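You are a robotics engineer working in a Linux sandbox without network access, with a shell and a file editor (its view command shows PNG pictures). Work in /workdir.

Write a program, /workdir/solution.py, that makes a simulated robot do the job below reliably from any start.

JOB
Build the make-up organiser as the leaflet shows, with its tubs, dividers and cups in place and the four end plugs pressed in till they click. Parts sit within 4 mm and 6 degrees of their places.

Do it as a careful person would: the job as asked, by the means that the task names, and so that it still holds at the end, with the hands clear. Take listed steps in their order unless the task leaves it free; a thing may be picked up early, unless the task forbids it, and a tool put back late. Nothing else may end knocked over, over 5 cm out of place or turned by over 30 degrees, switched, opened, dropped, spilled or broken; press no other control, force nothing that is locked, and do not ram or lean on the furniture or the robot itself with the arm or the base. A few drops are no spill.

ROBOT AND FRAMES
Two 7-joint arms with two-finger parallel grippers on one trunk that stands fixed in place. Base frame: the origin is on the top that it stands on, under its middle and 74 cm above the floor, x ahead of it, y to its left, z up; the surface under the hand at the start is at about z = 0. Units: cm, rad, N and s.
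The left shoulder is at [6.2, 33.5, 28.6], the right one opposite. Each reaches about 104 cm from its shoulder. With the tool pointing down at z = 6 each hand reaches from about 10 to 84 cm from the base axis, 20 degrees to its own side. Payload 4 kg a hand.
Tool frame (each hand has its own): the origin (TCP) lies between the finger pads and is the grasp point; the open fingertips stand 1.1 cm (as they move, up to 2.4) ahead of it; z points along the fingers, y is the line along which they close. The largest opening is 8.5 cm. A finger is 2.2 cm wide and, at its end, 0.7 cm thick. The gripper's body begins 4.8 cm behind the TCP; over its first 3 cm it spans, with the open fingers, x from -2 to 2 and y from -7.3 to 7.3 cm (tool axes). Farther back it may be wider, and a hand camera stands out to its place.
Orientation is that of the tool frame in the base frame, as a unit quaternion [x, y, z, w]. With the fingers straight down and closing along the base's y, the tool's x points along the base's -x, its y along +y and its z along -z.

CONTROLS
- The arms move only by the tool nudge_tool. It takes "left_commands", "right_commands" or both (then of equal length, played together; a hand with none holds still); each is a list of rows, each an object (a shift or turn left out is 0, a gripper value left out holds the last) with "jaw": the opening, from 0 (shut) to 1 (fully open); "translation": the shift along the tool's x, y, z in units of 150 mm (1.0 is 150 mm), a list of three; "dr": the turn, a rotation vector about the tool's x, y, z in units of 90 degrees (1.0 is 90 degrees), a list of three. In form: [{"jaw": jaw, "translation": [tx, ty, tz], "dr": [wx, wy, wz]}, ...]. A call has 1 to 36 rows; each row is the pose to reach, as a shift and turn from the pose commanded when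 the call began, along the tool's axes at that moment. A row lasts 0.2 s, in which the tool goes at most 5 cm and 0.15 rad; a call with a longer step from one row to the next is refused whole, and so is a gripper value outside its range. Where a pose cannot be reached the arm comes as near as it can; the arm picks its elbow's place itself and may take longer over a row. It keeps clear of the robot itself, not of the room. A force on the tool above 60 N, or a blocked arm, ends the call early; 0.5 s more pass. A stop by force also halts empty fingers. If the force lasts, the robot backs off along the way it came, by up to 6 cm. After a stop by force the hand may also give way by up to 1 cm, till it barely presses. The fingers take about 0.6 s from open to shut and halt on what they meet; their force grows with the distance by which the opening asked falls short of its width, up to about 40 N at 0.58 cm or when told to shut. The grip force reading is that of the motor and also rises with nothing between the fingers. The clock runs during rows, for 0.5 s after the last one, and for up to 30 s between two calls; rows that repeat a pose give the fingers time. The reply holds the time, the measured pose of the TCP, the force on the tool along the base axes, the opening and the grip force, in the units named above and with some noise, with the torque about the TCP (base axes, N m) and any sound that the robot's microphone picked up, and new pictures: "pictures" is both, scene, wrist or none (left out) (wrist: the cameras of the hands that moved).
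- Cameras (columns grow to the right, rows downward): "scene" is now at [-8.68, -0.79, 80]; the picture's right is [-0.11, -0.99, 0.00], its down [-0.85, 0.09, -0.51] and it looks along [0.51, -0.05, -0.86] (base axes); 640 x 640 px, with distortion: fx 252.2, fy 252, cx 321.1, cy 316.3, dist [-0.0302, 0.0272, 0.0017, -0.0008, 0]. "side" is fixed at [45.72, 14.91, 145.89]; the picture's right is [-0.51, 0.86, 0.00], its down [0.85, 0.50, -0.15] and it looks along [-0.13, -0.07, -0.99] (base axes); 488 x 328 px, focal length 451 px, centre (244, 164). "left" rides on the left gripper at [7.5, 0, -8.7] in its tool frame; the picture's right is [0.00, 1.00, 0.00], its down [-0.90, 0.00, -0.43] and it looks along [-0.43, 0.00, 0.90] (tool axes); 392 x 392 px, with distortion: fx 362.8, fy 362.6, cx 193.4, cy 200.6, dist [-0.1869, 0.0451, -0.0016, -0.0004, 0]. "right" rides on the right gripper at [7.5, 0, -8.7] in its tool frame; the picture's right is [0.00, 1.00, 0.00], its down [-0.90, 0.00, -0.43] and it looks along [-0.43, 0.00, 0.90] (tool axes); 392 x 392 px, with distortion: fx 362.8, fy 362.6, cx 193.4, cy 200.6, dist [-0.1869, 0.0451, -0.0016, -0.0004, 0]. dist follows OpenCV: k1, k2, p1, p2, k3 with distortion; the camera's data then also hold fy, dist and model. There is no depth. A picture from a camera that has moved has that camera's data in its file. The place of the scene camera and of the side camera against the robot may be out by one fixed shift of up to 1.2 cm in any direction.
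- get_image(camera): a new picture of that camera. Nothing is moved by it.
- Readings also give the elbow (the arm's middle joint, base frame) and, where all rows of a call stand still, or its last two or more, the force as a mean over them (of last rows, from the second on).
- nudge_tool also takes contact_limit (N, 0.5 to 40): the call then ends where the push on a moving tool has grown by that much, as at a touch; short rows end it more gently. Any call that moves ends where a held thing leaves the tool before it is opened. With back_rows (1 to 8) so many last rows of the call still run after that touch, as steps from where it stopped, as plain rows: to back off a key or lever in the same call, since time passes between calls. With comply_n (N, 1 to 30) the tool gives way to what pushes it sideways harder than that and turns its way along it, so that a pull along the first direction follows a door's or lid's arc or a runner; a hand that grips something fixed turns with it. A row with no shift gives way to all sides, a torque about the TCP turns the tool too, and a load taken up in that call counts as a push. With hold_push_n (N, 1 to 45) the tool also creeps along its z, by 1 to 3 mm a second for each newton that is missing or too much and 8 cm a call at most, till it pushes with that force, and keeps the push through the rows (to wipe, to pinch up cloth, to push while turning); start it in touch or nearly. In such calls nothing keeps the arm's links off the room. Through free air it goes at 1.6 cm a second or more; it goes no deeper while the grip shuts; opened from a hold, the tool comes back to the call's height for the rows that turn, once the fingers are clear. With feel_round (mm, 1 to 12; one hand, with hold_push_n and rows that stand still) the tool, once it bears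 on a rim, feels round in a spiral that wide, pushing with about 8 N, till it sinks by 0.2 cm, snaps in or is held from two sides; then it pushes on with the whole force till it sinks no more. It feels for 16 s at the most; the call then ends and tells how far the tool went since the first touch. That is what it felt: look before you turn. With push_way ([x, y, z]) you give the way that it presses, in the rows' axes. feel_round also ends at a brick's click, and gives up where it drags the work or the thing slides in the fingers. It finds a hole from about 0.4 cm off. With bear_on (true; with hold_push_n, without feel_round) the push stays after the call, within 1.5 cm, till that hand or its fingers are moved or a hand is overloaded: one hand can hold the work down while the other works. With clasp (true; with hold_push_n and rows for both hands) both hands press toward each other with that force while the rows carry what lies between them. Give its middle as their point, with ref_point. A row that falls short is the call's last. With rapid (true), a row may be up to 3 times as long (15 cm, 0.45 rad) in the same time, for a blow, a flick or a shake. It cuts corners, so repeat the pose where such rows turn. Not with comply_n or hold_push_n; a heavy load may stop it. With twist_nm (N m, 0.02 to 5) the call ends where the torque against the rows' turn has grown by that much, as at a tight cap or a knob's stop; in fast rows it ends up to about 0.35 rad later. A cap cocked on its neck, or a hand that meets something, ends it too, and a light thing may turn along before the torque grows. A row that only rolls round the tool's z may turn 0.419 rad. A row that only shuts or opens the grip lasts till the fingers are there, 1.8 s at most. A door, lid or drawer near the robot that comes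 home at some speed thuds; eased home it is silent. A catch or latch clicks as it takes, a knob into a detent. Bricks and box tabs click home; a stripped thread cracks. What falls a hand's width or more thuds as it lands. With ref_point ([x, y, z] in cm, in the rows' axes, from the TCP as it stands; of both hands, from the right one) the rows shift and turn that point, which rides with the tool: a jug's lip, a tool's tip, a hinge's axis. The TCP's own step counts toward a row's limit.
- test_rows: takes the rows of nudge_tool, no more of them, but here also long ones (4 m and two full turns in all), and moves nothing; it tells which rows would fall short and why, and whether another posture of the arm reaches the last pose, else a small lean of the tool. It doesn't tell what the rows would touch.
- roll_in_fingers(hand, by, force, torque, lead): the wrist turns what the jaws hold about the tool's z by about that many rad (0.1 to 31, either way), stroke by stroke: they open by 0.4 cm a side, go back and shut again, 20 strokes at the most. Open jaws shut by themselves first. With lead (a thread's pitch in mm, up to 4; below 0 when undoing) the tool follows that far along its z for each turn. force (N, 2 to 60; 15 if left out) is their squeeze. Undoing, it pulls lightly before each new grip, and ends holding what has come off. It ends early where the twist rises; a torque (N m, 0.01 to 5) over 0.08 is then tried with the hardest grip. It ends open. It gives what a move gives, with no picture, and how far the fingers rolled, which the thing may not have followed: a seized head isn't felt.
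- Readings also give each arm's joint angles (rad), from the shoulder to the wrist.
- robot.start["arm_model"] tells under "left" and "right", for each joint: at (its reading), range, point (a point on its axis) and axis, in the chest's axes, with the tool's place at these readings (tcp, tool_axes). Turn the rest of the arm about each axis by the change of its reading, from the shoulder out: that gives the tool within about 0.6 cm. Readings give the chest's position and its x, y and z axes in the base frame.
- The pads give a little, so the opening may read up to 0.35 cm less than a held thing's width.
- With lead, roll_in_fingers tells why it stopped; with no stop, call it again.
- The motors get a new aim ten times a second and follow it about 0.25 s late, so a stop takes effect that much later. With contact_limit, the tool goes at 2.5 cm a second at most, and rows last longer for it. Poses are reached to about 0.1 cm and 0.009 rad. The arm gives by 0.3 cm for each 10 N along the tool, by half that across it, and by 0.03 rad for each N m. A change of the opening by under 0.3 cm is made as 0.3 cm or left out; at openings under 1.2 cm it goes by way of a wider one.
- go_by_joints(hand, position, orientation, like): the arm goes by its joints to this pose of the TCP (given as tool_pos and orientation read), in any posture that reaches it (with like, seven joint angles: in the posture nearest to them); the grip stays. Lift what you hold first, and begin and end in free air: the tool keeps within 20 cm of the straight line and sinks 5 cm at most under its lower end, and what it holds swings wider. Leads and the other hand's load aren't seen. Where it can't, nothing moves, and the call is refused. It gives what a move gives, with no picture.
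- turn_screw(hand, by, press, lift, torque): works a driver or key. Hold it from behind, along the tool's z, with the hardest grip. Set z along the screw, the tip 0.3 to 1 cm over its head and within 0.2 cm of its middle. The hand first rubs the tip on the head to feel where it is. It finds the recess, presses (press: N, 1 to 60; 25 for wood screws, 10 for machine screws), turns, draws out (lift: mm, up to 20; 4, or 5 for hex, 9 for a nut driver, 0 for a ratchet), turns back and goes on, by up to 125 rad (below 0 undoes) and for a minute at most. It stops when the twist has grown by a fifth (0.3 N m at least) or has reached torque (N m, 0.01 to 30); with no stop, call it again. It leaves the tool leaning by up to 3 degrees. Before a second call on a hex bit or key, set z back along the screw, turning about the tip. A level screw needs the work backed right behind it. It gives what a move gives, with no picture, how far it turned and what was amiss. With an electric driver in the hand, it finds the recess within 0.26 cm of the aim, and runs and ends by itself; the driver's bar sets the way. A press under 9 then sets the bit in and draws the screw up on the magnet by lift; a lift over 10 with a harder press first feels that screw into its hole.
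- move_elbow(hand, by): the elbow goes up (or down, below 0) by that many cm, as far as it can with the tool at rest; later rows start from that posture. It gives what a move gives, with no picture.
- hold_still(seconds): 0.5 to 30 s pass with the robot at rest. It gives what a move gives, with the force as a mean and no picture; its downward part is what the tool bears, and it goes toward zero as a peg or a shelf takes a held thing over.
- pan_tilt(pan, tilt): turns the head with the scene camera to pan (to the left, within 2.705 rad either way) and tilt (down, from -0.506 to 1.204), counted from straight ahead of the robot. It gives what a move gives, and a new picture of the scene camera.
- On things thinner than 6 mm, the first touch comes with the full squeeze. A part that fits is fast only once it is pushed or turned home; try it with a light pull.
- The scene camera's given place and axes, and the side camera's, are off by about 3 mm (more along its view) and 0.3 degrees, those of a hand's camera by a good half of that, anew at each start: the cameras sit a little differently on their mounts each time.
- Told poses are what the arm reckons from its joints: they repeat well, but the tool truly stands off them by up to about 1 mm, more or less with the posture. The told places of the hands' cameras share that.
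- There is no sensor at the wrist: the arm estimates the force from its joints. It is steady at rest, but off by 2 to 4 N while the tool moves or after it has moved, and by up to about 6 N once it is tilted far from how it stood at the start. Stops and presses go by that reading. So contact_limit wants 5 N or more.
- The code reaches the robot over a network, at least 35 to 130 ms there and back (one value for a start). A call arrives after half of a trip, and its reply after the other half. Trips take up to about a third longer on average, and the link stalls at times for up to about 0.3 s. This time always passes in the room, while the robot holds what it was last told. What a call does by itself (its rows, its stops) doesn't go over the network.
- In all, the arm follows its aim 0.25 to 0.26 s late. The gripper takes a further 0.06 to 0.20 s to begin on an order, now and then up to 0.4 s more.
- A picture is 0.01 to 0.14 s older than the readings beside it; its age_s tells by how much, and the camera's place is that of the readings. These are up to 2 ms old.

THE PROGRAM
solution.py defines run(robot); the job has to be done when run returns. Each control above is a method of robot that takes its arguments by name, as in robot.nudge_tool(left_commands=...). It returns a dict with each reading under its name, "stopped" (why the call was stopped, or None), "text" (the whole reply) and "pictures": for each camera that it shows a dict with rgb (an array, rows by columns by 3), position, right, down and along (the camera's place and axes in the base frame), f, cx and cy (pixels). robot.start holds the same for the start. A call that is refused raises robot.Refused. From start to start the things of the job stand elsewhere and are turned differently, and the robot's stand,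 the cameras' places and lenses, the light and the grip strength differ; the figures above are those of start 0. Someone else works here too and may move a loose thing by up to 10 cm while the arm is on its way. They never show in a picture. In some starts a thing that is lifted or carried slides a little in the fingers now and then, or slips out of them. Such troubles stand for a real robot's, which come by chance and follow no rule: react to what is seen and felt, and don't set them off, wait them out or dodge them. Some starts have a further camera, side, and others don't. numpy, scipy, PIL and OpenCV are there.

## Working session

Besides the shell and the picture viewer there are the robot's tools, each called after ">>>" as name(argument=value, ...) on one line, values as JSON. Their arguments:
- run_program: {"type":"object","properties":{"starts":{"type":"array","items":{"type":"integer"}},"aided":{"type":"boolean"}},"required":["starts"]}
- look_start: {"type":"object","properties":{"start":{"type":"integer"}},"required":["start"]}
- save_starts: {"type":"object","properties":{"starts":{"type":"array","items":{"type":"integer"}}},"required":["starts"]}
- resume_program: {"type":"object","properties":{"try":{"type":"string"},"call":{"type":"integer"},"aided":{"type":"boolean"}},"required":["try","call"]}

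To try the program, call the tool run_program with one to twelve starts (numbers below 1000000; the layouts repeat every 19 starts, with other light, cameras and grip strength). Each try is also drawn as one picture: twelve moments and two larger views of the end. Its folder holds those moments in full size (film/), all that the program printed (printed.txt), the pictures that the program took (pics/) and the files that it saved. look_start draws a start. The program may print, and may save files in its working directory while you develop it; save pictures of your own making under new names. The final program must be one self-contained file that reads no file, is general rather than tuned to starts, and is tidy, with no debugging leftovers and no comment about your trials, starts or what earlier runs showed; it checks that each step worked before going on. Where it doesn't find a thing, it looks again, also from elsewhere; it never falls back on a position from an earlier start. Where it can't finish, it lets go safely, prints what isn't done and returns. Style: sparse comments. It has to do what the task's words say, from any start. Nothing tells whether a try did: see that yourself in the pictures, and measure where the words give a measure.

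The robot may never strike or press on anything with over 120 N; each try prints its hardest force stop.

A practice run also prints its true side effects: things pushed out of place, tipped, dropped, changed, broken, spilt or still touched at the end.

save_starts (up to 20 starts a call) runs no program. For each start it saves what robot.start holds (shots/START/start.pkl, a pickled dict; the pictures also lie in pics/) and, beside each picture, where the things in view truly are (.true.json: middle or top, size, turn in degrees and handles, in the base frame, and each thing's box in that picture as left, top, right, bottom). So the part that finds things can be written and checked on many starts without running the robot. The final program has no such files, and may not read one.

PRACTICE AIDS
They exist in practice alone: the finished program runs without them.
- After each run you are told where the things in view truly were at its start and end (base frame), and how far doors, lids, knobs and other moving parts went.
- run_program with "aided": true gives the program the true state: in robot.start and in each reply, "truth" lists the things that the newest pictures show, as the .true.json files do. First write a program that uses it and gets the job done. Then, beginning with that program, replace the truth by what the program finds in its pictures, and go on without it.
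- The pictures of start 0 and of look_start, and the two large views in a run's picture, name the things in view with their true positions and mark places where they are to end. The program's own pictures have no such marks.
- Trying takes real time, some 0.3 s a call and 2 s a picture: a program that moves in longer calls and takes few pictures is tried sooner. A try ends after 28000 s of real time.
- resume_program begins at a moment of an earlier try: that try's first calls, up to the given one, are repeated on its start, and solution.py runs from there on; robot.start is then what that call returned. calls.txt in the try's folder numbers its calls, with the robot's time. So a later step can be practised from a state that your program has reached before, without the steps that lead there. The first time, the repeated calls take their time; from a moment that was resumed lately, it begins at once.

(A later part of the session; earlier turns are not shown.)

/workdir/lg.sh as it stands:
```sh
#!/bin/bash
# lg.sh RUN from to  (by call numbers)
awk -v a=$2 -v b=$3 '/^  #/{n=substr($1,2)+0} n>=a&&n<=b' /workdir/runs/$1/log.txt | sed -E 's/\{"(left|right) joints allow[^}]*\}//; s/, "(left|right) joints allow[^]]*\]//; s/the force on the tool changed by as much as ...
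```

```bash
cd /workdir && cat runs/053_start108/printed.txt | cut -c1-220 | head -80; ls runs/053_start108 runs/053_start108/film
```

```text
#291 Trouble: the fingers missed the divider.
#338 Trouble: the fingers met something at the divider.
#378 Trouble: the fingers met something at the divider.
#420 Trouble: the fingers met something at the divider.
#462 Trouble: the fingers met something at the divider.
#504 Trouble: the fingers met something at the divider.
#544 Trouble: the fingers met something at the divider.
#585 Trouble: the fingers met something at the divider.
#586 built 9
#586 calls 586 real 741 s
runs/053_start108:
calls.txt
errs.pkl
film
film.png
fits.pkl
log.txt
pics
printed.txt
solution.py
state194.bin
state215.bin
state250.bin
state276.bin
state291.bin
state334.bin
state338.bin
state375.bin
state378.bin
state416.bin
state420.bin
state457.bin
state462.bin
state501.bin
state504.bin
state540.bin
state544.bin
state581.bin
state585.bin
x199.pkl
x200.pkl
x201.pkl
x202.pkl
x203.pkl
x204.pkl
x209.pkl
x210.pkl
x211.pkl
x212.pkl
x213.pkl
x215.pkl
x220.pkl
x221.pkl
x222.pkl
x223.pkl
x224.pkl
x225.pkl
x229.pkl
x230.pkl
x231.pkl
x232.pkl
x233.pkl
x235.pkl
x241.pkl
x244.pkl
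x250.pkl
x256.pkl
x257.pkl
x263.pkl
x276.pkl
x287.pkl
x288.pkl
x299.pkl
x300.pkl
x302.pkl
x303.pkl
x304.pkl
x305.pkl
x310.pkl
x311.pkl
x312.pkl
x313.pkl
x314.pkl
x315.pkl
x320.pkl
x328.pkl
x334.pkl
x336.pkl
x337.pkl
x341.pkl
x342.pkl
x343.pkl
x344.pkl
x345.pkl
x346.pkl
x350.pkl
x351.pkl
x352.pkl
x353.pkl
x354.pkl
x355.pkl
x361.pkl
x369.pkl
x375.pkl
x376.pkl
x377.pkl
x381.pkl
x382.pkl
x383.pkl
x384.pkl
x385.pkl
x386.pkl
x391.pkl
x392.pkl
x393.pkl
x394.pkl
x395.pkl
x396.pkl
x401.pkl
x410.pkl
x416.pkl
x418.pkl
x419.pkl
x423.pkl
x424.pkl
x425.pkl
x426.pkl
x427.pkl
x428.pkl
x432.pkl
x433.pkl
x434.pkl
x435.pkl
x436.pkl
x437.pkl
x443.pkl
x451.pkl
x457.pkl
x460.pkl
x461.pkl
x465.pkl
x466.pkl
x467.pkl
x468.pkl
x469.pkl
x470.pkl
x475.pkl
x476.pkl
x477.pkl
x478.pkl
x479.pkl
x481.pkl
x487.pkl
x495.pkl
x501.pkl
x502.pkl
x503.pkl
x507.pkl
x508.pkl
x509.pkl
x510.pkl
x511.pkl
x512.pkl
x516.pkl
x517.pkl
x518.pkl
x519.pkl
x520.pkl
x521.pkl
x526.pkl
x534.pkl
x540.pkl
x542.pkl
x543.pkl
x547.pkl
x548.pkl
x549.pkl
x550.pkl
x551.pkl
x552.pkl
x556.pkl
x557.pkl
x558.pkl
x559.pkl
x560.pkl
x561.pkl
x567.pkl
x575.pkl
x581.pkl
x583.pkl
x584.pkl

runs/053_start108/film:
00_790s.png
01_880s.png
02_928s.png
03_1030s.png
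04_1085s.png
05_1204s.png
06_1269s.png
07_1418s.png
08_1498s.png
09_1664s.png
10_1751s.png
11_1844s.png
```

```bash
cd /workdir && ./lg.sh 053_start108 274 340 230
```

```text
 #274 1010/161s r n17 at [43.83 -22.14 29.28] F [-. -1. .] gap 8.50 q3 -.2 ey 31 
 #275 1014/163s r n12 at [42.55 -1.48 26.48] F [1. -2. .] gap 8.50 q3 -.4 ey 24 
 #276 1017/165s r n14 at [41.88 10.68 24.45] F [3. -1. 1.] gap 8.50 q3 -.6 ey 19 
 fit5 measure_stack v[276] d [-.03 .01 -.01] r [-. . .] s .67 at [44.24 7.59 7.89]
 fit6 measure_seated v[276] d [-.06 .02 -.04] r [-.6 .4 -.2] s .83 at [43.74 10.97 9.64]
== divider after call 276
 job left div72[32. 27.9 1.3]/73 tilt 17 in part 88 open 7.4 pull_out
 #277 1020/168s move_ r n0 {'by': 20} at [41.89 10.67 24.47] F [. -3. .] gap 8.50 q3 -.0 ey 16 
 #278 1024/170s r n17 at [43.1 -10.18 27.66] F [-. 1. 1.] gap 8.50 q3 .3 ey 22 
 #279 1027/172s r n12 at [44.22 -30.78 30.55] F [. -1. -.] gap 8.50 q3 .6 ey 28 
 #280 1030/173s r n12 at [45.09 -42.99 31.99] F [. -2. 1.] gap 8.50 q3 .8 ey 29 
 #281 1033/175s go_by r n0 at [45. -42.98 31.97] F [-. . .] gap 8.50 q3 .0 ey 36 
 #282 1037/177s l n13 at [40.07 36.5 25.39] F [2. 1. 1.] gap 8.47 q3 .1 ey 34 
 #283 1038/178s l n3 at [38.58 34.37 23.03] F [-1. 1. .] gap 8.47 q3 .1 ey 33 
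 #284 1039/178s l n3 at [36.95 32.34 20.66] F [-1. . -.] gap 8.47 q3 .1 ey 33 
 #285 1040/179s l n3 at [35.29 30.21 18.25] F [1. 1. -.] gap 8.47 q3 .1 ey 32 
 #286 1042/180s l n4 at [33.46 27.8 15.26] F [. 1. 2.] gap 8.47 q3 .2 ey 31 
 #287 1044/181s l n6 at [33.13 27.23 14.09] F [1. . -2.] gap 8.47 q3 .2 ey 31 
 #288 1047/183s l n11 at [37.31 27.78 5.97] F [-. 1. -1.] gap 7.49 q3 .1 ey 34 
 #289 1050/185s l n10 {lim8} at [37.46 27.99 3.04] F [1. 4. 3.] gap 7.56 q3 .1 ey 34 
 #290 1052/187s l n3 at [37.53 27.95 3.14] F [2. 2. 6.] gap .00 q3 .1 ey 35 
 #291 1054/189s l n3 at [37.55 27.95 3.16] F [. . 1.] gap 7.49 q3 .1 ey 34 
!! Trouble: the fingers missed the divider.
== recover after call 291
 #292 1057/191s l n11 at [38.2 29.56 13. ] F [1. . -.] gap 7.49 q3 .1 ey 33 
 #293 1058/192s l n3 at [39.11 31.33 13.06] F [-. 2. -.] gap 7.49 q3 .1 ey 33 
 #294 1059/193s l n3 at [40.05 33.09 14.08] F [2. 3. .] gap 7.49 q3 .0 ey 34 
 #295 1061/193s l n3 at [40.91 34.84 17.52] F [1. . -3.] gap 7.49 q3 -.0 ey 34 
 #296 1064/195s l n13 at [44.64 42.22 31.17] F [-1. 2. -.] gap 7.49 q3 -.2 ey 37 
 #297 1065/196s l n5 at [44.94 42.96 31.96] F [. 2. -1.] gap 7.49 q3 -.2 ey 37 
 #298 1070/198s l n17 at [33.2 41.47 34.55] F [-1. 2. -3.] gap 8.47 q3 -.3 ey 31 
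 #299 1072/200s l n9 at [29.98 41.04 34.96] F [-1. 2. -1.] gap 8.47 q3 -.5 ey 31 
 #300 1075/202s l n10 at [48.01 42.05 35. ] F [-1. 4. -2.] gap 8.47 q3 -.6 ey 38 
 #301 1077/203s move_ l n0 {'by': 20} at [48. 42.04 35.02] F [-1. 2. -2.] gap 8.47 q3 -.1 ey 33 
 #302 1080/205s l n11 at [46.08 22.98 34.99] F [-2. 3. -2.] gap 8.47 q3 -.2 ey 27 
 #303 1082/207s l n10 at [42.02 5.01 35. ] F [-1. 3. .] gap 8.47 q3 -.2 ey 18 
 #304 1085/208s l n9 at [27.99 4.99 34.99] F [1. 4. -2.] gap 8.47 q3 -.3 ey 21 
 #305 1088/210s l n10 at [30. 22.97 35.01] F [-1. 1. -2.] gap 8.47 q3 -.2 ey 32 
 #306 1092/213s l n17 at [41.79 38.73 32.84] F [-3. 2. -.] gap 8.47 q3 .4 ey 33 
 #307 1094/214s l n7 at [44.98 42.95 32.05] F [-3. 1. -.] gap 8.47 q3 .4 ey 33 
 #308 1096/215s go_by l n0 at [44.99 43.03 31.96] F [-1. 2. 1.] gap 8.47 q3 .0 ey 36 
 #309 1100/217s r n17 at [33.25 -41.44 34.5 ] F [1. . 1.] gap 8.50 q3 -.2 ey 32 
 #310 1102/219s r n9 at [29.96 -41.03 35.02] F [1. 1. 1.] gap 8.50 q3 -.3 ey 33 
 #311 1105/221s r n10 at [47.98 -41.97 34.95] F [2. -. 1.] gap 8.50 q3 -.3 ey 35 
 #312 1108/223s r n11 at [46. -22.98 35.01] F [2. -. 2.] gap 8.50 q3 -.4 ey 29 
 #313 1110/225s r n10 at [41.99 -4.99 34.98] F [1. . 2.] gap 8.50 q3 -.4 ey 19 
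 #314 1113/226s r n9 at [28.03 -5.01 35.01] F [1. -. 1.] gap 8.50 q3 -.5 ey 22 
 #315 1116/228s r n10 at [29.99 -23.02 34.95] F [1. . 2.] gap 8.50 q3 -.4 ey 32 
 fit7 measure_seated v[303, 313, 304] d [.06 -.24 -.86] r [-.3 .2 .1] s .11 at [44.73 3.97 8.83]
 fit8 measure_stack v[303, 313, 302, 304] d [.08 .1 -.01] r [-. -. .2] s .60 at [44.32 7.69 7.89]
 found v299-315 on None: cup74[47.5 23.7 3.5] pos71[27.4 40.7 4.7] DOUBT div69[30.4 26.5 .7]/90 div68[30.5 26.6 1.1]/105 div67[30.5 26.6 1. ]/105 MISSING ['divider']
 #316 1128/244s r n17 at [41.81 -38.66 32.81] F [1. -2. .] gap 8.50 q3 .2 ey 34 
 #317 1131/245s r n7 at [44.91 -43.03 32. ] F [-1. -1. .] gap 8.50 q3 .2 ey 34 
 #318 1134/247s l n14 at [35.53 30.24 20.91] F [1. 2. -.] gap 8.47 q3 -.3 ey 33 
 #319 1135/248s l n3 at [32.97 26.74 17.54] F [. 2. -.] gap 8.47 q3 -.3 ey 31 
 #320 1138/249s l n8 at [30.45 23.39 13.15] F [-1. 3. -1.] gap 8.47 q3 -.4 ey 28 
 #321 1140/251s l n9 at [30.5 23.61 13.18] F [. 2. -1.] gap 8.47 q3 -.3 ey 29 
 #322 1142/252s l n4 at [30.51 23.89 13.26] F [-1. 2. -1.] gap 8.47 q3 -.2 ey 30 
 #323 1143/252s l n4 at [30.45 24.08 13.27] F [. 1. 1.] gap 8.47 q3 -.2 ey 31 
 #324 1144/254s l n4 at [30.46 24.31 13.43] F [1. -. -.] gap 8.47 q3 -.1 ey 31 
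 #325 1146/254s l n4 at [30.43 24.62 13.38] F [. . -1.] gap 8.47 q3 -.0 ey 32 
 #326 1147/255s l n4 at [30.4 24.77 13.43] F [-1. 1. -2.] gap 8.47 q3 .1 ey 31 
 #327 1149/256s l n4 at [30.35 25.04 13.5 ] F [1. 2. -3.] gap 8.47 q3 .1 ey 31 
 #328 1151/258s l n9 at [30.48 25.19 13.49] F [. 2. .] gap 8.47 q3 .2 ey 30 
 #329 1153/259s l n8 at [31.01 25.14 13.46] F [-1. . .] gap 8.47 q3 .1 ey 31 
 #330 1155/260s l n4 at [31.44 25.14 13.41] F [. 3. -1.] gap 8.47 q3 .0 ey 32 
 #331 1156/261s l n4 at [31.96 25.02 13.27] F [-. 2. .] gap 8.47 q3 -.0 ey 32 
 #332 1158/261s l n4 at [32.48 24.93 13.3 ] F [-3. . -1.] gap 8.47 q3 -.1 ey 31 
 #333 1159/262s l n4 at [32.92 25. 13.24] F [-1. . 1.] gap 8.47 q3 -.2 ey 30 
 #334 1161/264s l n7 at [33.11 24.95 13.23] F [-. 2. -2.] gap 8.47 q3 -.2 ey 30 
 found v320-334 on None: div67[30.5 26.5 1.2]/74 DOUBT MISSING []
== divider after call 334
 job left div67[30.5 26.5 1.2]/74 tilt 15 in part 79 open 6.2 pull_out
 #335 1167/270s l n6 at [32.71 26.17 13.78] F [-1. 2. -.] gap 8.47 q3 -.1 ey 32 
 #336 1168/272s l n6 at [32.5 26.76 13.95] F [-. 2. -1.] gap 8.47 q3 -.1 ey 32 
 #337 1171/273s l n9 at [33.19 26.24 5.15] F [. 1. 2.] gap 6.26 q3 -.1 ey 31 
 #338 1173/275s l n9 {lim8} at [33.18 26.29 3.69] F [1. 1. 4.] gap 6.33 q3 -.1 ey 31 {"row 7: touch"}
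!! Trouble: the fingers met something at the divider.
== recover after call 338
 #339 1178/278s l n17 at [44.92 43.03 31.91] F [1. . -1.] gap 6.26 q3 .0 ey 36 
 #340 1182/280s l n17 at [33.2 41.45 34.56] F [-. 1. -.] gap 8.47 q3 -.2 ey 32 
```

View /workdir/runs/053_start108/film.png

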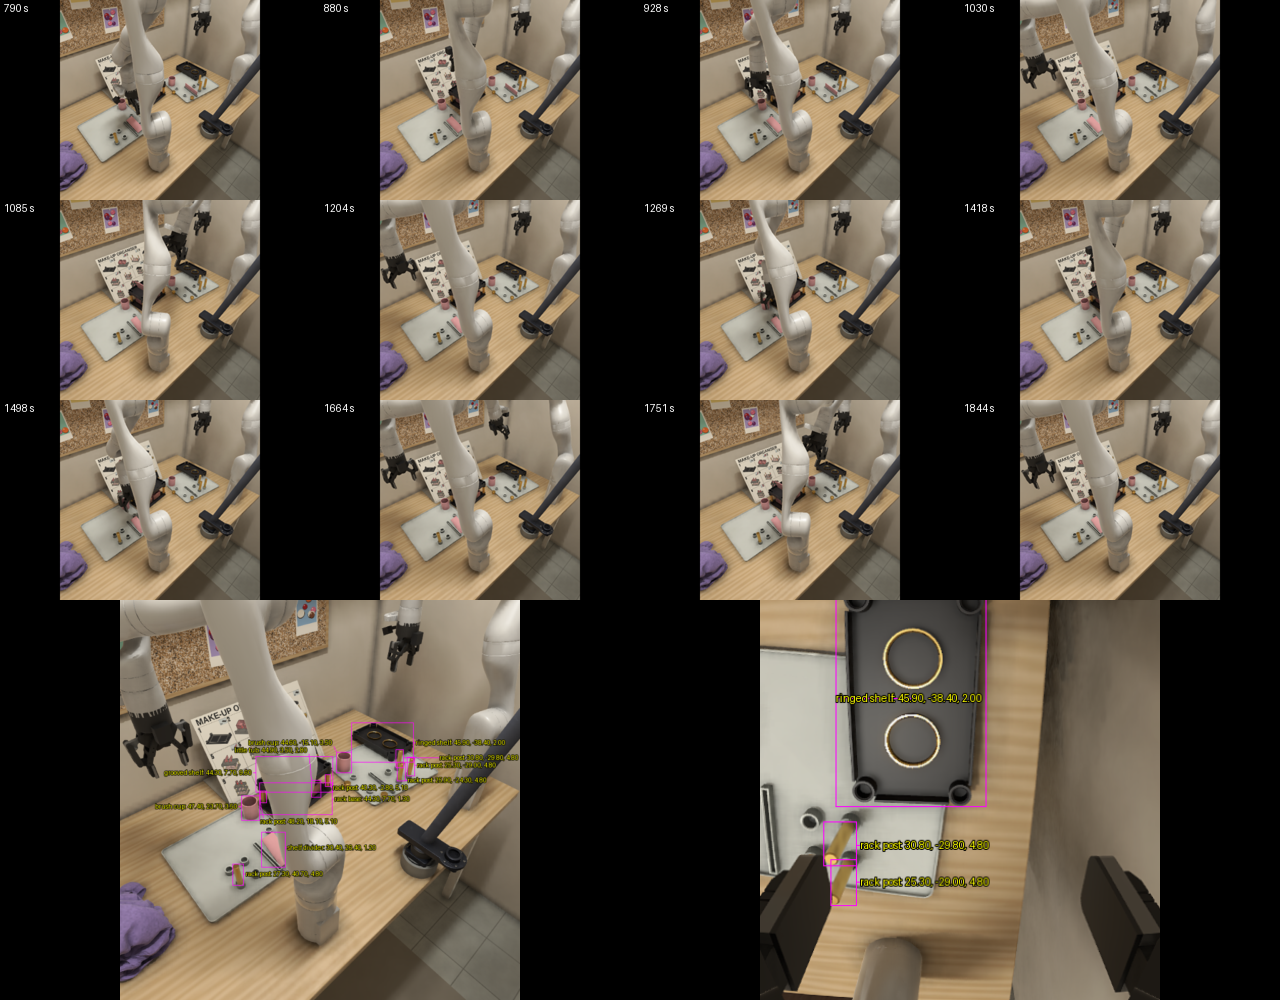

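```bash
cd /workdir && ls runs/053_start108/pics | tr '\n' ' ' | cut -c1-1500; echo; cat mont.py; cat vf.py | head -60; cat st.py
```

```text
354_left.json 354_left.png 359_left.json 359_left.png 360_left.json 360_left.png 361_left.json 361_left.png 362_left.json 362_left.png 363_left.json 363_left.png 364_left.json 364_left.png 369_right.json 369_right.png 371_right.json 371_right.png 372_right.json 372_right.png 373_right.json 373_right.png 374_right.json 374_right.png 376_right.json 376_right.png 381_left.json 381_left.png 382_left.json 382_left.png 383_left.json 383_left.png 384_left.json 384_left.png 385_left.json 385_left.png 386_left.json 386_left.png 391_right.json 391_right.png 392_right.json 392_right.png 393_right.json 393_right.png 394_right.json 394_right.png 395_right.json 395_right.png 397_right.json 397_right.png 404_left.json 404_left.png 407_left.json 407_left.png 413_left.json 413_left.png 419_right.json 419_right.png 420_right.json 420_right.png 427_right.json 427_right.png 440_right.json 440_right.png 452_left.json 452_left.png 453_left.json 453_left.png 464_left.json 464_left.png 465_left.json 465_left.png 467_left.json 467_left.png 468_left.json 468_left.png 469_left.json 469_left.png 471_left.json 471_left.png 476_right.json 476_right.png 477_right.json 477_right.png 478_right.json 478_right.png 479_right.json 479_right.png 480_right.json 480_right.png 481_right.json 481_right.png 486_left.json 486_left.png 495_left.json 495_left.png 501_left.json 501_left.png 503_left.json 503_left.png 504_left.json 504_left.png 508_left.json 508_left.png 509_left.json 509_left.png 510_left.json 510_left.pn

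import sys,cv2,numpy as np
def mont(files,cols,size,out,labels=None):
    ims=[]
    for i,f in enumerate(files):
        im=cv2.imread(f) if isinstance(f,str) else f
        if im is None: im=np.zeros((size,size,3),np.uint8)
        s=size/max(im.shape[:2]); im=cv2.resize(im,None,fx=s,fy=s,interpolation=cv2.INTER_AREA if s<1 else cv2.INTER_CUBIC)
        c=np.zeros((size,size,3),np.uint8); c[:im.shape[0],:im.shape[1]]=im[:size,:size]
        cv2.putText(c,str(labels[i] if labels else (f[-24:] if isinstance(f,str) else i)),(4,16),0,0.5,(0,255,255),1)
        ims.append(c)
    while len(ims)%cols: ims.append(np.zeros_like(ims[0]))
    cv2.imwrite(out,np.vstack([np.hstack(ims[i:i+cols]) for i in range(0,len(ims),cols)]))
if __name__=='__main__':
    mont(sys.argv[4:],int(sys.argv[1]),int(sys.argv[2]),sys.argv[3])
"""vf.py RUN fit numbers... : overlays"""
from dev import *
def lv(run,n):
    p,d,h,m,c=pickle.load(open(f'runs/{run}/x{n:03d}.pkl','rb')); cam=Camera(); cam.mount,cam.cast=m,c
    v=View({**d,'pictures':{h:p}},h,cam); v.n=n; v.d=d; v.hand_name=h; return v
def mk(d):
    s=Shape(); s.__dict__.update(d); return s
def fits(run): return pickle.load(open(f'runs/{run}/fits.pkl','rb'))
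if __name__=='__main__':
    import os; os.system('rm -f v/o.png'); run=sys.argv[1]; F=fits(run); ims=[]; lab=[]
    for a in sys.argv[2:]:
        if a[0]=='v' and not os.path.exists('runs/%s/x%03d.pkl'%(run,int(a[1:]))): print('no',a); continue
        if a[0]=='v': v=lv(run,int(a[1:])); ims.append(draw(v,[])); lab.append(a); continue
        vs,sh,g,T,cov=F[int(a)]; v=lv(run,vs[-1]); im=draw(v,[])
        for U,col in((T,(0,255,0)),):
            for q in outline(mk(sh),U,v,[(mk(c),W) for c,W in cov],np.eye(4))[0]: cv2.circle(im,tuple(np.round((q+.5)*2-.5).astype(int)),2,col,-1)
        ims.append(im); lab.append('fit%s v%d'%(a,vs[-1]))
    n=len(ims); mont(ims,min(n,2 if n<5 else 3),784 if n<3 else 620 if n<5 else 500,'v/o.png',lab)
"""offline access to saved states"""
from dev import *
import io,zlib
from vf import lv,fits,mk
class FakeRobot:
    Refused=KeyError
    start=pickle.load(open('/workdir/shots/0/start.pkl','rb'))
class Unpick(pickle.Unpickler):
    def persistent_load(s,i): return FakeRobot if i=='robot' else FakeRobot.start if i=='reply' else globals()[i[6:]] if i.startswith('class') else SHAPES[i[6:]]
def state(run,n):
    b=Unpick(io.BytesIO(zlib.decompress(open(f'runs/{run}/state{n:03d}.bin','rb').read()))).load()
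    for a in b.arms: a.home=Arm(FakeRobot,a.name,a.side).home; a.swivel=0
    b.scene.__dict__.setdefault('racks',[])
    return b
def tl(T): return round(np.sign(-T[2, 0]) * np.arccos(-T[2, 2] * .99999) / DEG)
def vs(run,a,b): return [lv(run,n) for n in range(a,b+1) if os.path.exists(f'runs/{run}/x{n:03d}.pkl')]
def ps(p): return '%s%d%s%s' % (p.kind[:3], 100 * p.score, p.middle.round(1), '' if p.pose[2, 2] > .999 else '/%.0f' % (np.arccos(max(-1, p.pose[2, 2])) / DEG))
def crops(views,shape,T,half=45,z=4):
    out=[]
    for v in views:
        c=v.project(apply(T,shape.middle)); M=np.array([[z,0,z*(half-c[0])],[0,z,z*(half-c[1])]],float)
        im=cv2.warpAffine(v.rgb,M,(2*half*z,)*2,flags=cv2.INTER_CUBIC).clip(0,255).astype(np.uint8)
        for q in outline(shape,T,v,(),np.eye(4))[0]: cv2.circle(im,tuple(np.round(M@[*q,1]).astype(int)),1,(0,0,255),-1)
        out.append(im)
    return np.hstack(out)
```

```bash
cd /workdir && cat src/a_geom.py
```

```text
"""Builds the make-up organiser with two arms, guided by the cameras on their hands."""
from itertools import chain, product

import cv2
import numpy as np
from scipy.spatial.transform import Rotation

DEG = np.pi / 180
SIGNS = (1, -1)


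# ---------------------------------------------------------------- poses (4 x 4 matrices, cm)

def pose(shift=(0, 0, 0), turn=(0, 0, 0)):
    T = np.eye(4)
    T[:3, :3] = cv2.Rodrigues(np.array(turn, float))[0]
    T[:3, 3] = shift
    return T


def spin(angle):
    return pose(turn=(0, 0, angle))


def lean(angle):
    return pose(turn=(0, angle, 0))


def raised(T, by):
    return pose((0, 0, by)) @ T


def inverse(T):
    return np.linalg.inv(T)


def apply(T, points):
    return np.asarray(points, float) @ T[:3, :3].T + T[:3, 3]


def turn_of(T):
    return Rotation.from_matrix(T[:3, :3]).as_rotvec()


def distance(A, B):
    return np.linalg.norm(A[:3, 3] - B[:3, 3])


def angle_between(A, B):
    return np.linalg.norm(turn_of(inverse(A) @ B))


def heading_of(T):
    return np.arctan2(-T[0, 1], T[1, 1])


def ramp(value, low, high):
    return np.clip((value - low) / (high - low), 0, 1)


DOWN = lean(np.pi)


# ---------------------------------------------------------------- shapes

class Shape:
    """A rigid thing as the edges that a camera sees and the solids that hide or obstruct."""

    def __init__(self, paint=None):
        self.paint = paint
        self.points, self.tangents = np.zeros((0, 3)), np.zeros((0, 3))
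        self.boxes, self.tubes, self.hulls = [], [], []

    def _add(self, points, tangents):
        self.points = np.vstack([self.points, points])
        self.tangents = np.vstack([self.tangents, tangents])

    def line(self, a, b, pitch=0.6):
        a, b = np.array(a, float), np.array(b, float)
        length = np.linalg.norm(b - a)
        n = int(np.ceil(length / pitch))
        self._add(a + np.outer((np.arange(n) + 0.5) / n, b - a), np.tile((b - a) / length, (n, 1)))

    def ring(self, x, y, r, z, n=24):
        a = np.arange(n) * 2 * np.pi / n
        self._add(np.c_[x + r * np.cos(a), y + r * np.sin(a), np.full(n, z)], np.c_[-np.sin(a), np.cos(a), 0 * a])

    def rect(self, x, y, half_x, half_y, z, corner, pitch=0.6):
        for s in SIGNS:
            self.line((x - half_x + corner, y + s * half_y, z), (x + half_x - corner, y + s * half_y, z), pitch)
            self.line((x + s * half_x, y - half_y + corner, z), (x + s * half_x, y + half_y - corner, z), pitch)

    def box(self, xs, ys, zs):
        self.boxes.append([min(xs), min(ys), min(zs), max(xs), max(ys), max(zs)])
        self.hulls.append(np.array(list(product(xs, ys, zs)), float))

    def tube(self, x, y, bore, r, z0, z1):
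        self.tubes.append([x, y, bore, r, z0, z1])
        around = np.arange(12) * np.pi / 6
        self.hulls.append(np.array([(x + r * np.cos(a), y + r * np.sin(a), z) for a in around for z in (z0, z1)]))

    def include(self, other, shift):
        x, y, z = shift
        self._add(other.points + shift, other.tangents)
        self.boxes += [np.add(box, (x, y, z, x, y, z)) for box in other.boxes]
        self.tubes += [np.add(tube, (x, y, 0, 0, z, z)) for tube in other.tubes]
        self.hulls += [hull + shift for hull in other.hulls]

    @property
    def corners(self):
        return np.vstack(self.hulls)

    @property
    def middle(self):
        return (self.corners.min(0) + self.corners.max(0)) / 2

    def edges(self, eye):
        """The fixed edges plus the outlines of the round solids as seen from the eye."""
        points, tangents = [self.points], [self.tangents]
        for x, y, _, r, z0, z1 in self.tubes:
            n = max(3, int((z1 - z0) / 0.5))
            z = z0 + (np.arange(n) + 0.5) / n * (z1 - z0)
            toward = np.arctan2(eye[1] - y, eye[0] - x)
            half = np.arccos(min(1, r / np.hypot(eye[0] - x, eye[1] - y)))
            for a in (toward + half, toward - half):
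                points.append(np.c_[np.full(n, x + r * np.cos(a)), np.full(n, y + r * np.sin(a)), z])
                tangents.append(np.tile((0, 0, 1.0), (n, 1)))
        return np.vstack(points), np.vstack(tangents)

    def hides(self, points, eye, grow):
        """Which points are hidden from the eye by the solids, these grown by a margin."""
        ray = eye - points
        ray[abs(ray) < 1e-9] = 1e-9
        hidden = np.zeros(len(points), bool)
        if self.boxes:
            boxes = np.array(self.boxes)
            a = (boxes[:, :3] - grow - points[:, None]) / ray[:, None]
            b = (boxes[:, 3:] + grow - points[:, None]) / ray[:, None]
            enter, leave = np.minimum(a, b).max(2), np.maximum(a, b).min(2)
            hidden |= ((leave > np.maximum(enter, 0)) & (enter < 1)).any(1)
        if self.tubes:
            x, y, bore, r, z0, z1 = np.array(self.tubes).T
            a, b = (z0 - grow - points[:, 2:]) / ray[:, 2:], (z1 + grow - points[:, 2:]) / ray[:, 2:]
            enter, leave = np.maximum(np.minimum(a, b), 0), np.minimum(np.maximum(a, b), 1)
            origin = (points[:, :1] - x) + 1j * (points[:, 1:2] - y)
            along = ray[:, :1] + 1j * ray[:, 1:2]
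            nearest = np.clip(-(origin / along).real, enter, np.maximum(enter, leave))
            farthest = np.maximum(abs(origin + enter * along), abs(origin + leave * along))
            hidden |= ((leave > enter) & (abs(origin + nearest * along) < r + grow) & (farthest > bore - grow)).any(1)
        return hidden


SOCKETS = [(a * 9.8, b * 5.3) for a, b in product(SIGNS, SIGNS)]


def add_sockets(shape, z0, z1):
    for x, y in SOCKETS:
        shape.tube(x, y, 0.8, 1.25, z0, z1)
        shape.ring(x, y, 0.8, z1)
        shape.ring(x, y, 1.25, z1)


def make_base():
    shape = Shape("black")
    shape.box((-11, 11), (-6.5, 6.5), (0, 0.8))
    shape.rect(0, 0, 11, 6.5, 0.8, 0.3)
    shape.rect(0, 0, 11, 6.5, 0, 0.3)
    add_sockets(shape, 0.8, 2.6)
    for x, s in product((4.09, -4.09), SIGNS):
        shape.box((x + s * 3.76, x + s * 3.99), (-4.87, 4.87), (0.8, 1.27))
        shape.box((x - 3.99, x + 3.99), (s * 4.64, s * 4.87), (0.8, 1.27))
        for z in (0.8, 1.27):
            shape.rect(x, 0, 3.875 + 0.115 * s, 4.755 + 0.115 * s, z, 0.3, 1.2)
    return shape


def make_shelf(ringed):
    shape = Shape("black")
    shape.box((-11, 11), (-6.5, 6.5), (1.4, 1.8))
    shape.rect(0, 0, 11, 6.5, 1.4, 0.3)
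    add_sockets(shape, 0, 3.4)
    for x, y in SOCKETS:
        shape.ring(x, y, 1.25, 0)
    for s in SIGNS:
        shape.box((-8.62, 8.62), (s * 6.2, s * 6.5), (1.8, 3.4))
        shape.box((s * 10.7, s * 11), (-4.12, 4.12), (1.8, 3.4))
        for inset, z in ((0, 3.4), (0.3, 3.4), (0.3, 1.8)):
            shape.line((-8.62, s * (6.5 - inset), z), (8.62, s * (6.5 - inset), z))
            shape.line((s * (11 - inset), -4.12, z), (s * (11 - inset), 4.12, z))
        if ringed:
            shape.tube(s * 4.2, 0, 2.66, 2.94, 1.8, 2.6)
            for r, z in product((2.66, 2.94), (1.8, 2.6)):
                shape.ring(s * 4.2, 0, r, z, 32)
            continue
        for end, flank in product(SIGNS, SIGNS):
            xs = (s * 3.4 + flank * 0.27, s * 3.4 + flank * 0.56)
            shape.box(xs, (end * 5.43, end * 6.2), (1.8, 3.4))
            shape.line((xs[0], end * 5.43, 3.4), (xs[1], end * 5.43, 3.4))
            for x in xs:
                shape.line((x, end * 5.5, 3.4), (x, end * 6.15, 3.4), 0.22)
                shape.line((x, end * 5.43, 2.0), (x, end * 5.43, 3.3), 0.45)
    return shape


def make_post():
    shape = Shape("gold")
    shape.tube(0, 0, 0, 0.8, 0.15, 8.35)
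    for r, z in ((0.645, 0), (0.8, 0.15), (0.8, 8.35), (0.645, 8.5)):
        shape.ring(0, 0, r, z)
    return shape


def make_plug():
    shape = Shape("gold")
    shape.tube(0, 0, 0, 0.78, 0.05, 1.2)
    shape.tube(0, 0, 0, 1.25, 1.2, 2.2)
    shape.box((-0.66, 0.66), (-0.66, 0.66), (2.2, 2.5))
    for r, z in ((0.78, 0.05), (1.25, 1.2), (1.25, 2.2), (0.95, 2.5)):
        shape.ring(0, 0, r, z, 32)
    return shape


def make_cup():
    shape = Shape("pink")
    shape.tube(0, 0, 2.23, 2.5, 0.35, 6)
    shape.tube(0, 0, 0, 2.5, 0, 0.35)
    for r, z in ((2.5, 0), (2.23, 0.35), (2.23, 6), (2.5, 6)):
        shape.ring(0, 0, r, z, 40)
    return shape


def make_tub():
    shape = Shape("pink")
    shape.box((-3.3, 3.3), (-4.2, 4.2), (0, 0.3))
    for s in SIGNS:
        shape.box((s * 3.34, s * 3.6), (-4.5, 4.5), (0.25, 3.95))
        shape.box((-3.6, 3.6), (s * 4.24, s * 4.5), (0.25, 3.95))
    for inset, z in ((0, 0.25), (0, 3.95), (0.26, 3.95)):
        shape.rect(0, 0, 3.6 - inset, 4.5 - inset, z, 0.8, 0.4)
    return shape


def make_divider():
    shape = Shape("pink")
    shape.box((-0.18, 0.18), (-6, 6), (0, 4.2))
    for s, z in product(SIGNS, (0, 4.2)):
        shape.line((s * 0.18, -5.9, z), (s * 0.18, 5.9, z))
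        shape.line((-0.15, s * 6, z), (0.15, s * 6, z), 0.1)
    for a, b in product(SIGNS, SIGNS):
        shape.line((a * 0.18, b * 6, 0.2), (a * 0.18, b * 6, 4.0), 0.5)
    return shape


SHAPES = {"base": make_base(), "grooved shelf": make_shelf(False), "ringed shelf": make_shelf(True),
          "post": make_post(), "plug": make_plug(), "cup": make_cup(), "tub": make_tub(), "divider": make_divider()}
ROUND = ("post", "plug", "cup")
HOLDERS = {"post": Shape(), "divider": Shape()}
HOLDERS["post"].tube(0, 0, 0, 1.2, 0, 1.6)
HOLDERS["divider"].box((-0.55, 0.55), (-6.4, 6.4), (0, 1.2))
PLUG_RING = Shape()
PLUG_RING.tube(0, 0, 0, 1.35, 0, 0.9)
MOUTHS = {"cup": Shape(), "tub": Shape()}
MOUTHS["cup"].ring(0, 0, 2.37, 6)
MOUTHS["tub"].rect(0, 0, 3.47, 4.37, 3.95, 0.8)


def flip(kind):
    """Turns a part over about its middle."""
    return pose(SHAPES[kind].middle) @ DOWN @ pose(-SHAPES[kind].middle)


def fingertip(gap):
    """How far the fingertips stand ahead of the tool's origin."""
    return np.sqrt(5.7 ** 2 - (gap / 2 - 0.55) ** 2) - 3.28


def make_hand(gap):
    shape, tip, half = Shape(), fingertip(gap), gap / 2
    for s in SIGNS:
        shape.box((-1.1, 1.1), (s * half, s * (half + 0.7)), (tip - 3.75, tip))
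        for back, out, wide in ((1.2, 1.35, 0.9), (2.5, 1.9, 1.2), (3.8, 3.0, 1.8)):
            shape.box((-wide, wide), (s * (half + 0.3), s * (half + out)), (tip - back - 3, tip - back))
    shape.box((-2, 2), (-5.6 - 0.2 * gap, 5.6 + 0.2 * gap), (-9, min(-4.8, tip - 6.5)))
    return shape
```

```bash
cd /workdir && python vf.py 053_start108 v287 v288 v320 v328 v336 v337 && grep -n "def find_tray" -A32 src/b_vision.py; grep -n "def holder" -A14 src/*.py; grep -n "TRAY_" src/b_vision.py | head
```

```text
475:def find_tray(wood, plan, side):
476-    def frame(a, b):
477-        x, y = TRAY_HALF
478-        return ([((s * (x + a), s * (x + b)), (-y, y)) for s in SIGNS]
479-                + [((-x, x), (s * (y + a), s * (y + b))) for s in SIGNS])
480-
481-    return find_outline(wood, plan, [(1, frame(0.1, 0.9)), (-1, frame(-0.9, -0.1))], side * plan.y > 5, 25)
src/b_vision.py:397:def holder(kind, T):
src/b_vision.py-398-    """The tray's stand round the foot of an upright post or divider, as a list of (shape, pose)."""
src/b_vision.py-399-    return [(HOLDERS[kind], T)] if kind in HOLDERS and T[2, 2] > 0.9 and T[2, 3] < TRAY_RIM else []
src/b_vision.py-400-
src/b_vision.py-401-
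src/b_vision.py-402-def doubt(kind, T, shift):
src/b_vision.py-403-    """The spread and the search axes for fitting a part that rests on something."""
src/b_vision.py-404-    height, rocking = (0.25, 0.03) if "shelf" in kind else (0.03, 0.004)
src/b_vision.py-405-    if kind in ROUND and abs(T[2, 2]) > 0.9:
src/b_vision.py-406-        return (shift, shift, height, rocking, rocking, 1e-4), (0, 1)
src/b_vision.py-407-    return (shift, shift, height, rocking, rocking, shift * (0.3 if kind in ("plug", "cup") else 0.1)), (0, 1, 5)
src/b_vision.py-408-
src/b_vision.py-409-
src/b_vision.py-410-def settled(kind, T):
src/b_vision.py-411-    """The same pose in a standard form: a round part's y level, a divider's z upward and its x downward."""
254:TRAY_HALF, TRAY_FLOOR, TRAY_RIM = (15.1, 16.0), 0.5, 0.9
255:TRAY_RINGS = [(-8.4, -12.25), (0.6, -12.25)]
399:    return [(HOLDERS[kind], T)] if kind in HOLDERS and T[2, 2] > 0.9 and T[2, 3] < TRAY_RIM else []
477:        x, y = TRAY_HALF
```

View /workdir/v/o.png

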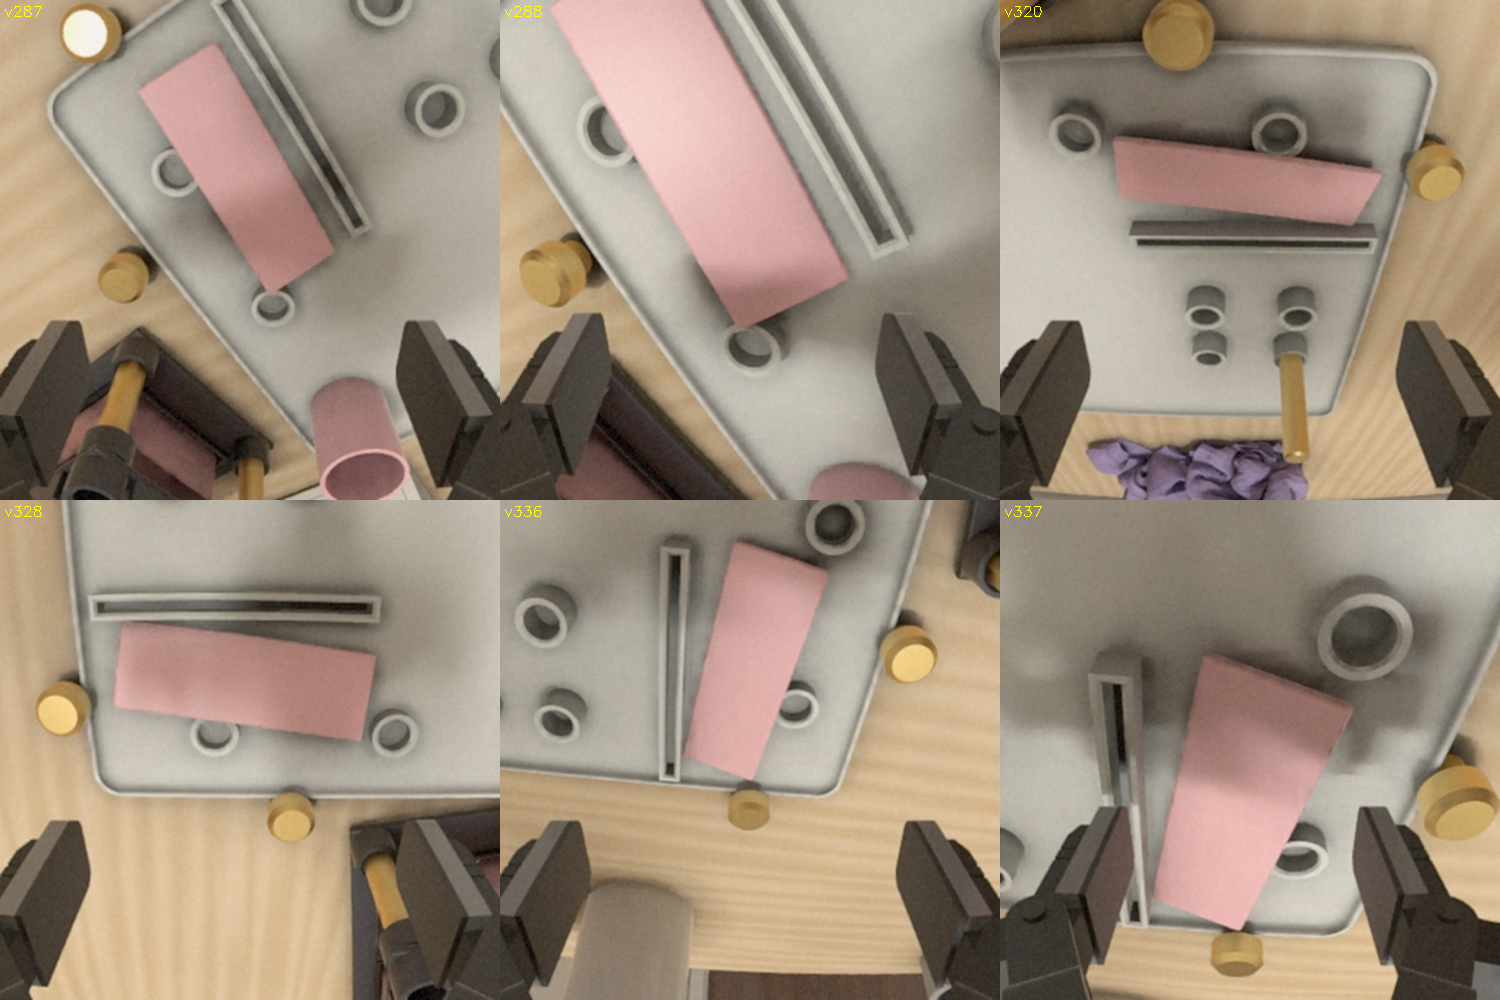

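```bash
cd /workdir && sed -n 1,40p src/b_vision.py | grep -n "CELL" ; grep -n "^class Plan" -A52 src/b_vision.py; sed -n 446,481p src/b_vision.py; grep -n "racks\|\.rings\|\.ground\b\|\.trays" src/*.py; for r in runs/04[6-9]* runs/05[0-3]*; do n=$(ls $r | grep -c '^x.*pkl'); [ $n -gt 0 ] && echo $r $n $(grep -c "found v" $r/log.txt); done
```

```text
259:class Plan:
260-    """A patch of the table as a raster, rows along y and columns along x."""
261-
262-    def __init__(self, low, high):
263-        self.low = np.array(low, float)
264-        self.x, self.y = np.meshgrid(np.arange(low[0], high[0], CELL), np.arange(low[1], high[1], CELL))
265-
266-    def cells(self, points):
267-        return (np.asarray(points)[..., :2] - self.low) / CELL
268-
269-    def stamp(self, points):
270-        """The cells under the convex hull of the points."""
271-        mask = np.zeros(self.x.shape, np.uint8)
272-        cv2.fillConvexPoly(mask, cv2.convexHull(np.rint(self.cells(points) * 16).astype(np.int32)), 1, shift=4)
273-        return mask
274-
275-    def paint(self, views, name, z, cover=()):
276-        """The mean of the pictures' paint on the level z, where cover doesn't hide it; that level comes out sharp."""
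277-        points = np.dstack([self.x, self.y, np.full_like(self.x, z)])
278-        hulls = [apply(T, hull) for shape, T in cover for hull in shape.hulls]
279-        total, weight = 0, 0.05
280-        for view in views:
281-            clear = view.clear.copy()
282-            for hull in hulls:
283-                if hull[:, 2].max() > z:
284-                    view.fill(clear, hull, 0)
285-            pixels = view.project(points).astype(np.float32)
286-            seen = cv2.remap(clear, pixels, None, cv2.INTER_LINEAR)
287-            total, weight = total + seen * cv2.remap(view.paint(name), pixels, None, cv2.INTER_LINEAR), weight + seen
288-        return (total / weight).astype(np.float32)
289-
290-
291-def disc(radius):
292-    size = 2 * int(round(radius / CELL)) + 1
293-    return cv2.getStructuringElement(cv2.MORPH_ELLIPSE, (size, size))
294-
295-
296-def foot(kind, T):
297-    """The height of a part's lowest point."""
298-    return apply(T, np.vstack([SHAPES[kind].corners, SHAPES[kind].points]))[:, 2].min()
299-
300-
301-def resting(kind, turn):
302-    """The pose of a part so turned, lying on z = 0 with its middle over the origin."""
303-    T = pose(turn=turn)
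304-    middle = apply(T, SHAPES[kind].middle)
305-    return pose((-middle[0], -middle[1], -foot(kind, T))) @ T
306-
307-
308-UPRIGHT, ON_STEM, ON_SIDE, TOPPLING, ON_HEAD = ((0, angle * DEG, 0) for angle in (0, 68, 90, 110, 180))
309-# how a part can rest: its turn, the level where it shows best, the step of headings, how many look alike from afar
310-RESTS = {"base": [(UPRIGHT, 0.8, 5, 1)],
311-         "grooved shelf": [(UPRIGHT, 2.6, 5, 1)],
    cover += holder(kind, T)
    T, support = fit(shape, T, views, *doubt(kind, T, 0.25), cover=cover)
    if kind == "plug":  # its few edges drown in glare
        support = (support + contrast(shape, T, views, cover)) / 2
    return T, support * min(1, painted(shape, T, views, cover) / 0.7) * (foot(kind, T) > -0.4)


def find_outline(wood, plan, bands, allowed, span):
    """The pose at which the weighted bands, each a list of (xs, ys) rectangles, cover the most wood."""
    small, best = Plan((-26, -26), (26.1, 26.1)), (-np.inf, None)
    for angle in np.arange(-span, span + 1) * DEG:
        kernel = 0
        for weight, rectangles in bands:
            band = np.max([small.stamp(apply(spin(angle), list(product(xs, ys, [0])))) for xs, ys in rectangles], 0)
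            kernel = kernel + band / band.sum() * weight
        merit = cv2.filter2D(wood, -1, kernel, borderType=cv2.BORDER_CONSTANT) * allowed
        cell = np.unravel_index(merit.argmax(), merit.shape)
        if merit[cell] > best[0]:
            best = merit[cell], pose((plan.x[cell], plan.y[cell], 0), (0, 0, angle))
    return best[1]


def find_leaflet(wood, plan):
    """The pose of the middle of the leaflet's foot: a long edge with wood before it and beside it."""
    bands = [(0.7, [((-1.4, -0.2), (-20, 20))]), (0.3, [((0.2, 1.6), (s * 22, s * 24)) for s in SIGNS]),
             (-1, [((0.2, 1.6), (-20, 20))])]
    return find_outline(wood, plan, bands, (abs(plan.x - 52) < 16) & (abs(plan.y) < 25), 8)


def find_tray(wood, plan, side):
    def frame(a, b):
        x, y = TRAY_HALF
        return ([((s * (x + a), s * (x + b)), (-y, y)) for s in SIGNS]
                + [((-x, x), (s * (y + a), s * (y + b))) for s in SIGNS])

    return find_outline(wood, plan, [(1, frame(0.1, 0.9)), (-1, frame(-0.9, -0.1))], side * plan.y > 5, 25)
src/d_scene.py:36:        self.loose, self.built, self.racks, self.rings = [], [], [], []
src/d_scene.py:39:        self.ground, self.trays, self.bare = (np.zeros(self.plan.x.shape, np.float32) for _ in range(3))
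src/d_scene.py:66:        self.rings = [T @ pose((x, side * y, TRAY_FLOOR)) for T, side in zip(trays, SIGNS) for x, y in TRAY_RINGS]
src/d_scene.py:67:        self.trays = np.max([self.plan.stamp(apply(T, corners)) for T in trays], 0).astype(np.float32)
src/d_scene.py:68:        self.ground = np.where(cv2.erode(self.trays, disc(0.6)), TRAY_FLOOR, TRAY_RIM * self.trays)
src/d_scene.py:74:        self.bare = np.where(self.trays, plain, wood) & (self.behind_leaflet() < 0)
src/d_scene.py:78:        on_tray = sample(self.trays, self.plan.cells(apply(T, SHAPES[kind].middle)))
src/d_scene.py:199:            self.ground = np.maximum(self.ground, self.plan.stamp(corners) * corners[:, 2].max())
src/d_scene.py:200:            self.racks += [T] * (part.kind == "divider")
src/d_scene.py:205:        level = cv2.morphologyEx(self.ground, cv2.MORPH_GRADIENT, disc(CELL)) == 0
src/d_scene.py:214:                yield pose((plan.x[cell], plan.y[cell], self.ground[cell]))
src/d_scene.py:220:        height = np.maximum(self.ground, np.minimum(LEAFLET_SLOPE * self.behind_leaflet(), LEAFLET_HEIGHT))
src/d_scene.py:222:        solids += [(PLUG_RING, T) for T in self.rings if not (but and distance(T, but.pose) < 0.6)]
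src/e_task.py:720:            seats += [Seat(kind, T) for T in scene.racks if all(distance(T, part.pose) > 1 for part in scene.loose)]
runs/046_start88 133 7
runs/046_start91 120 8
runs/046_start98 118 7
runs/047_start98 31 2
runs/049_start98 43 4
runs/050_start98 31 2
runs/052_start108 120 10
runs/053_start108 152 16
```

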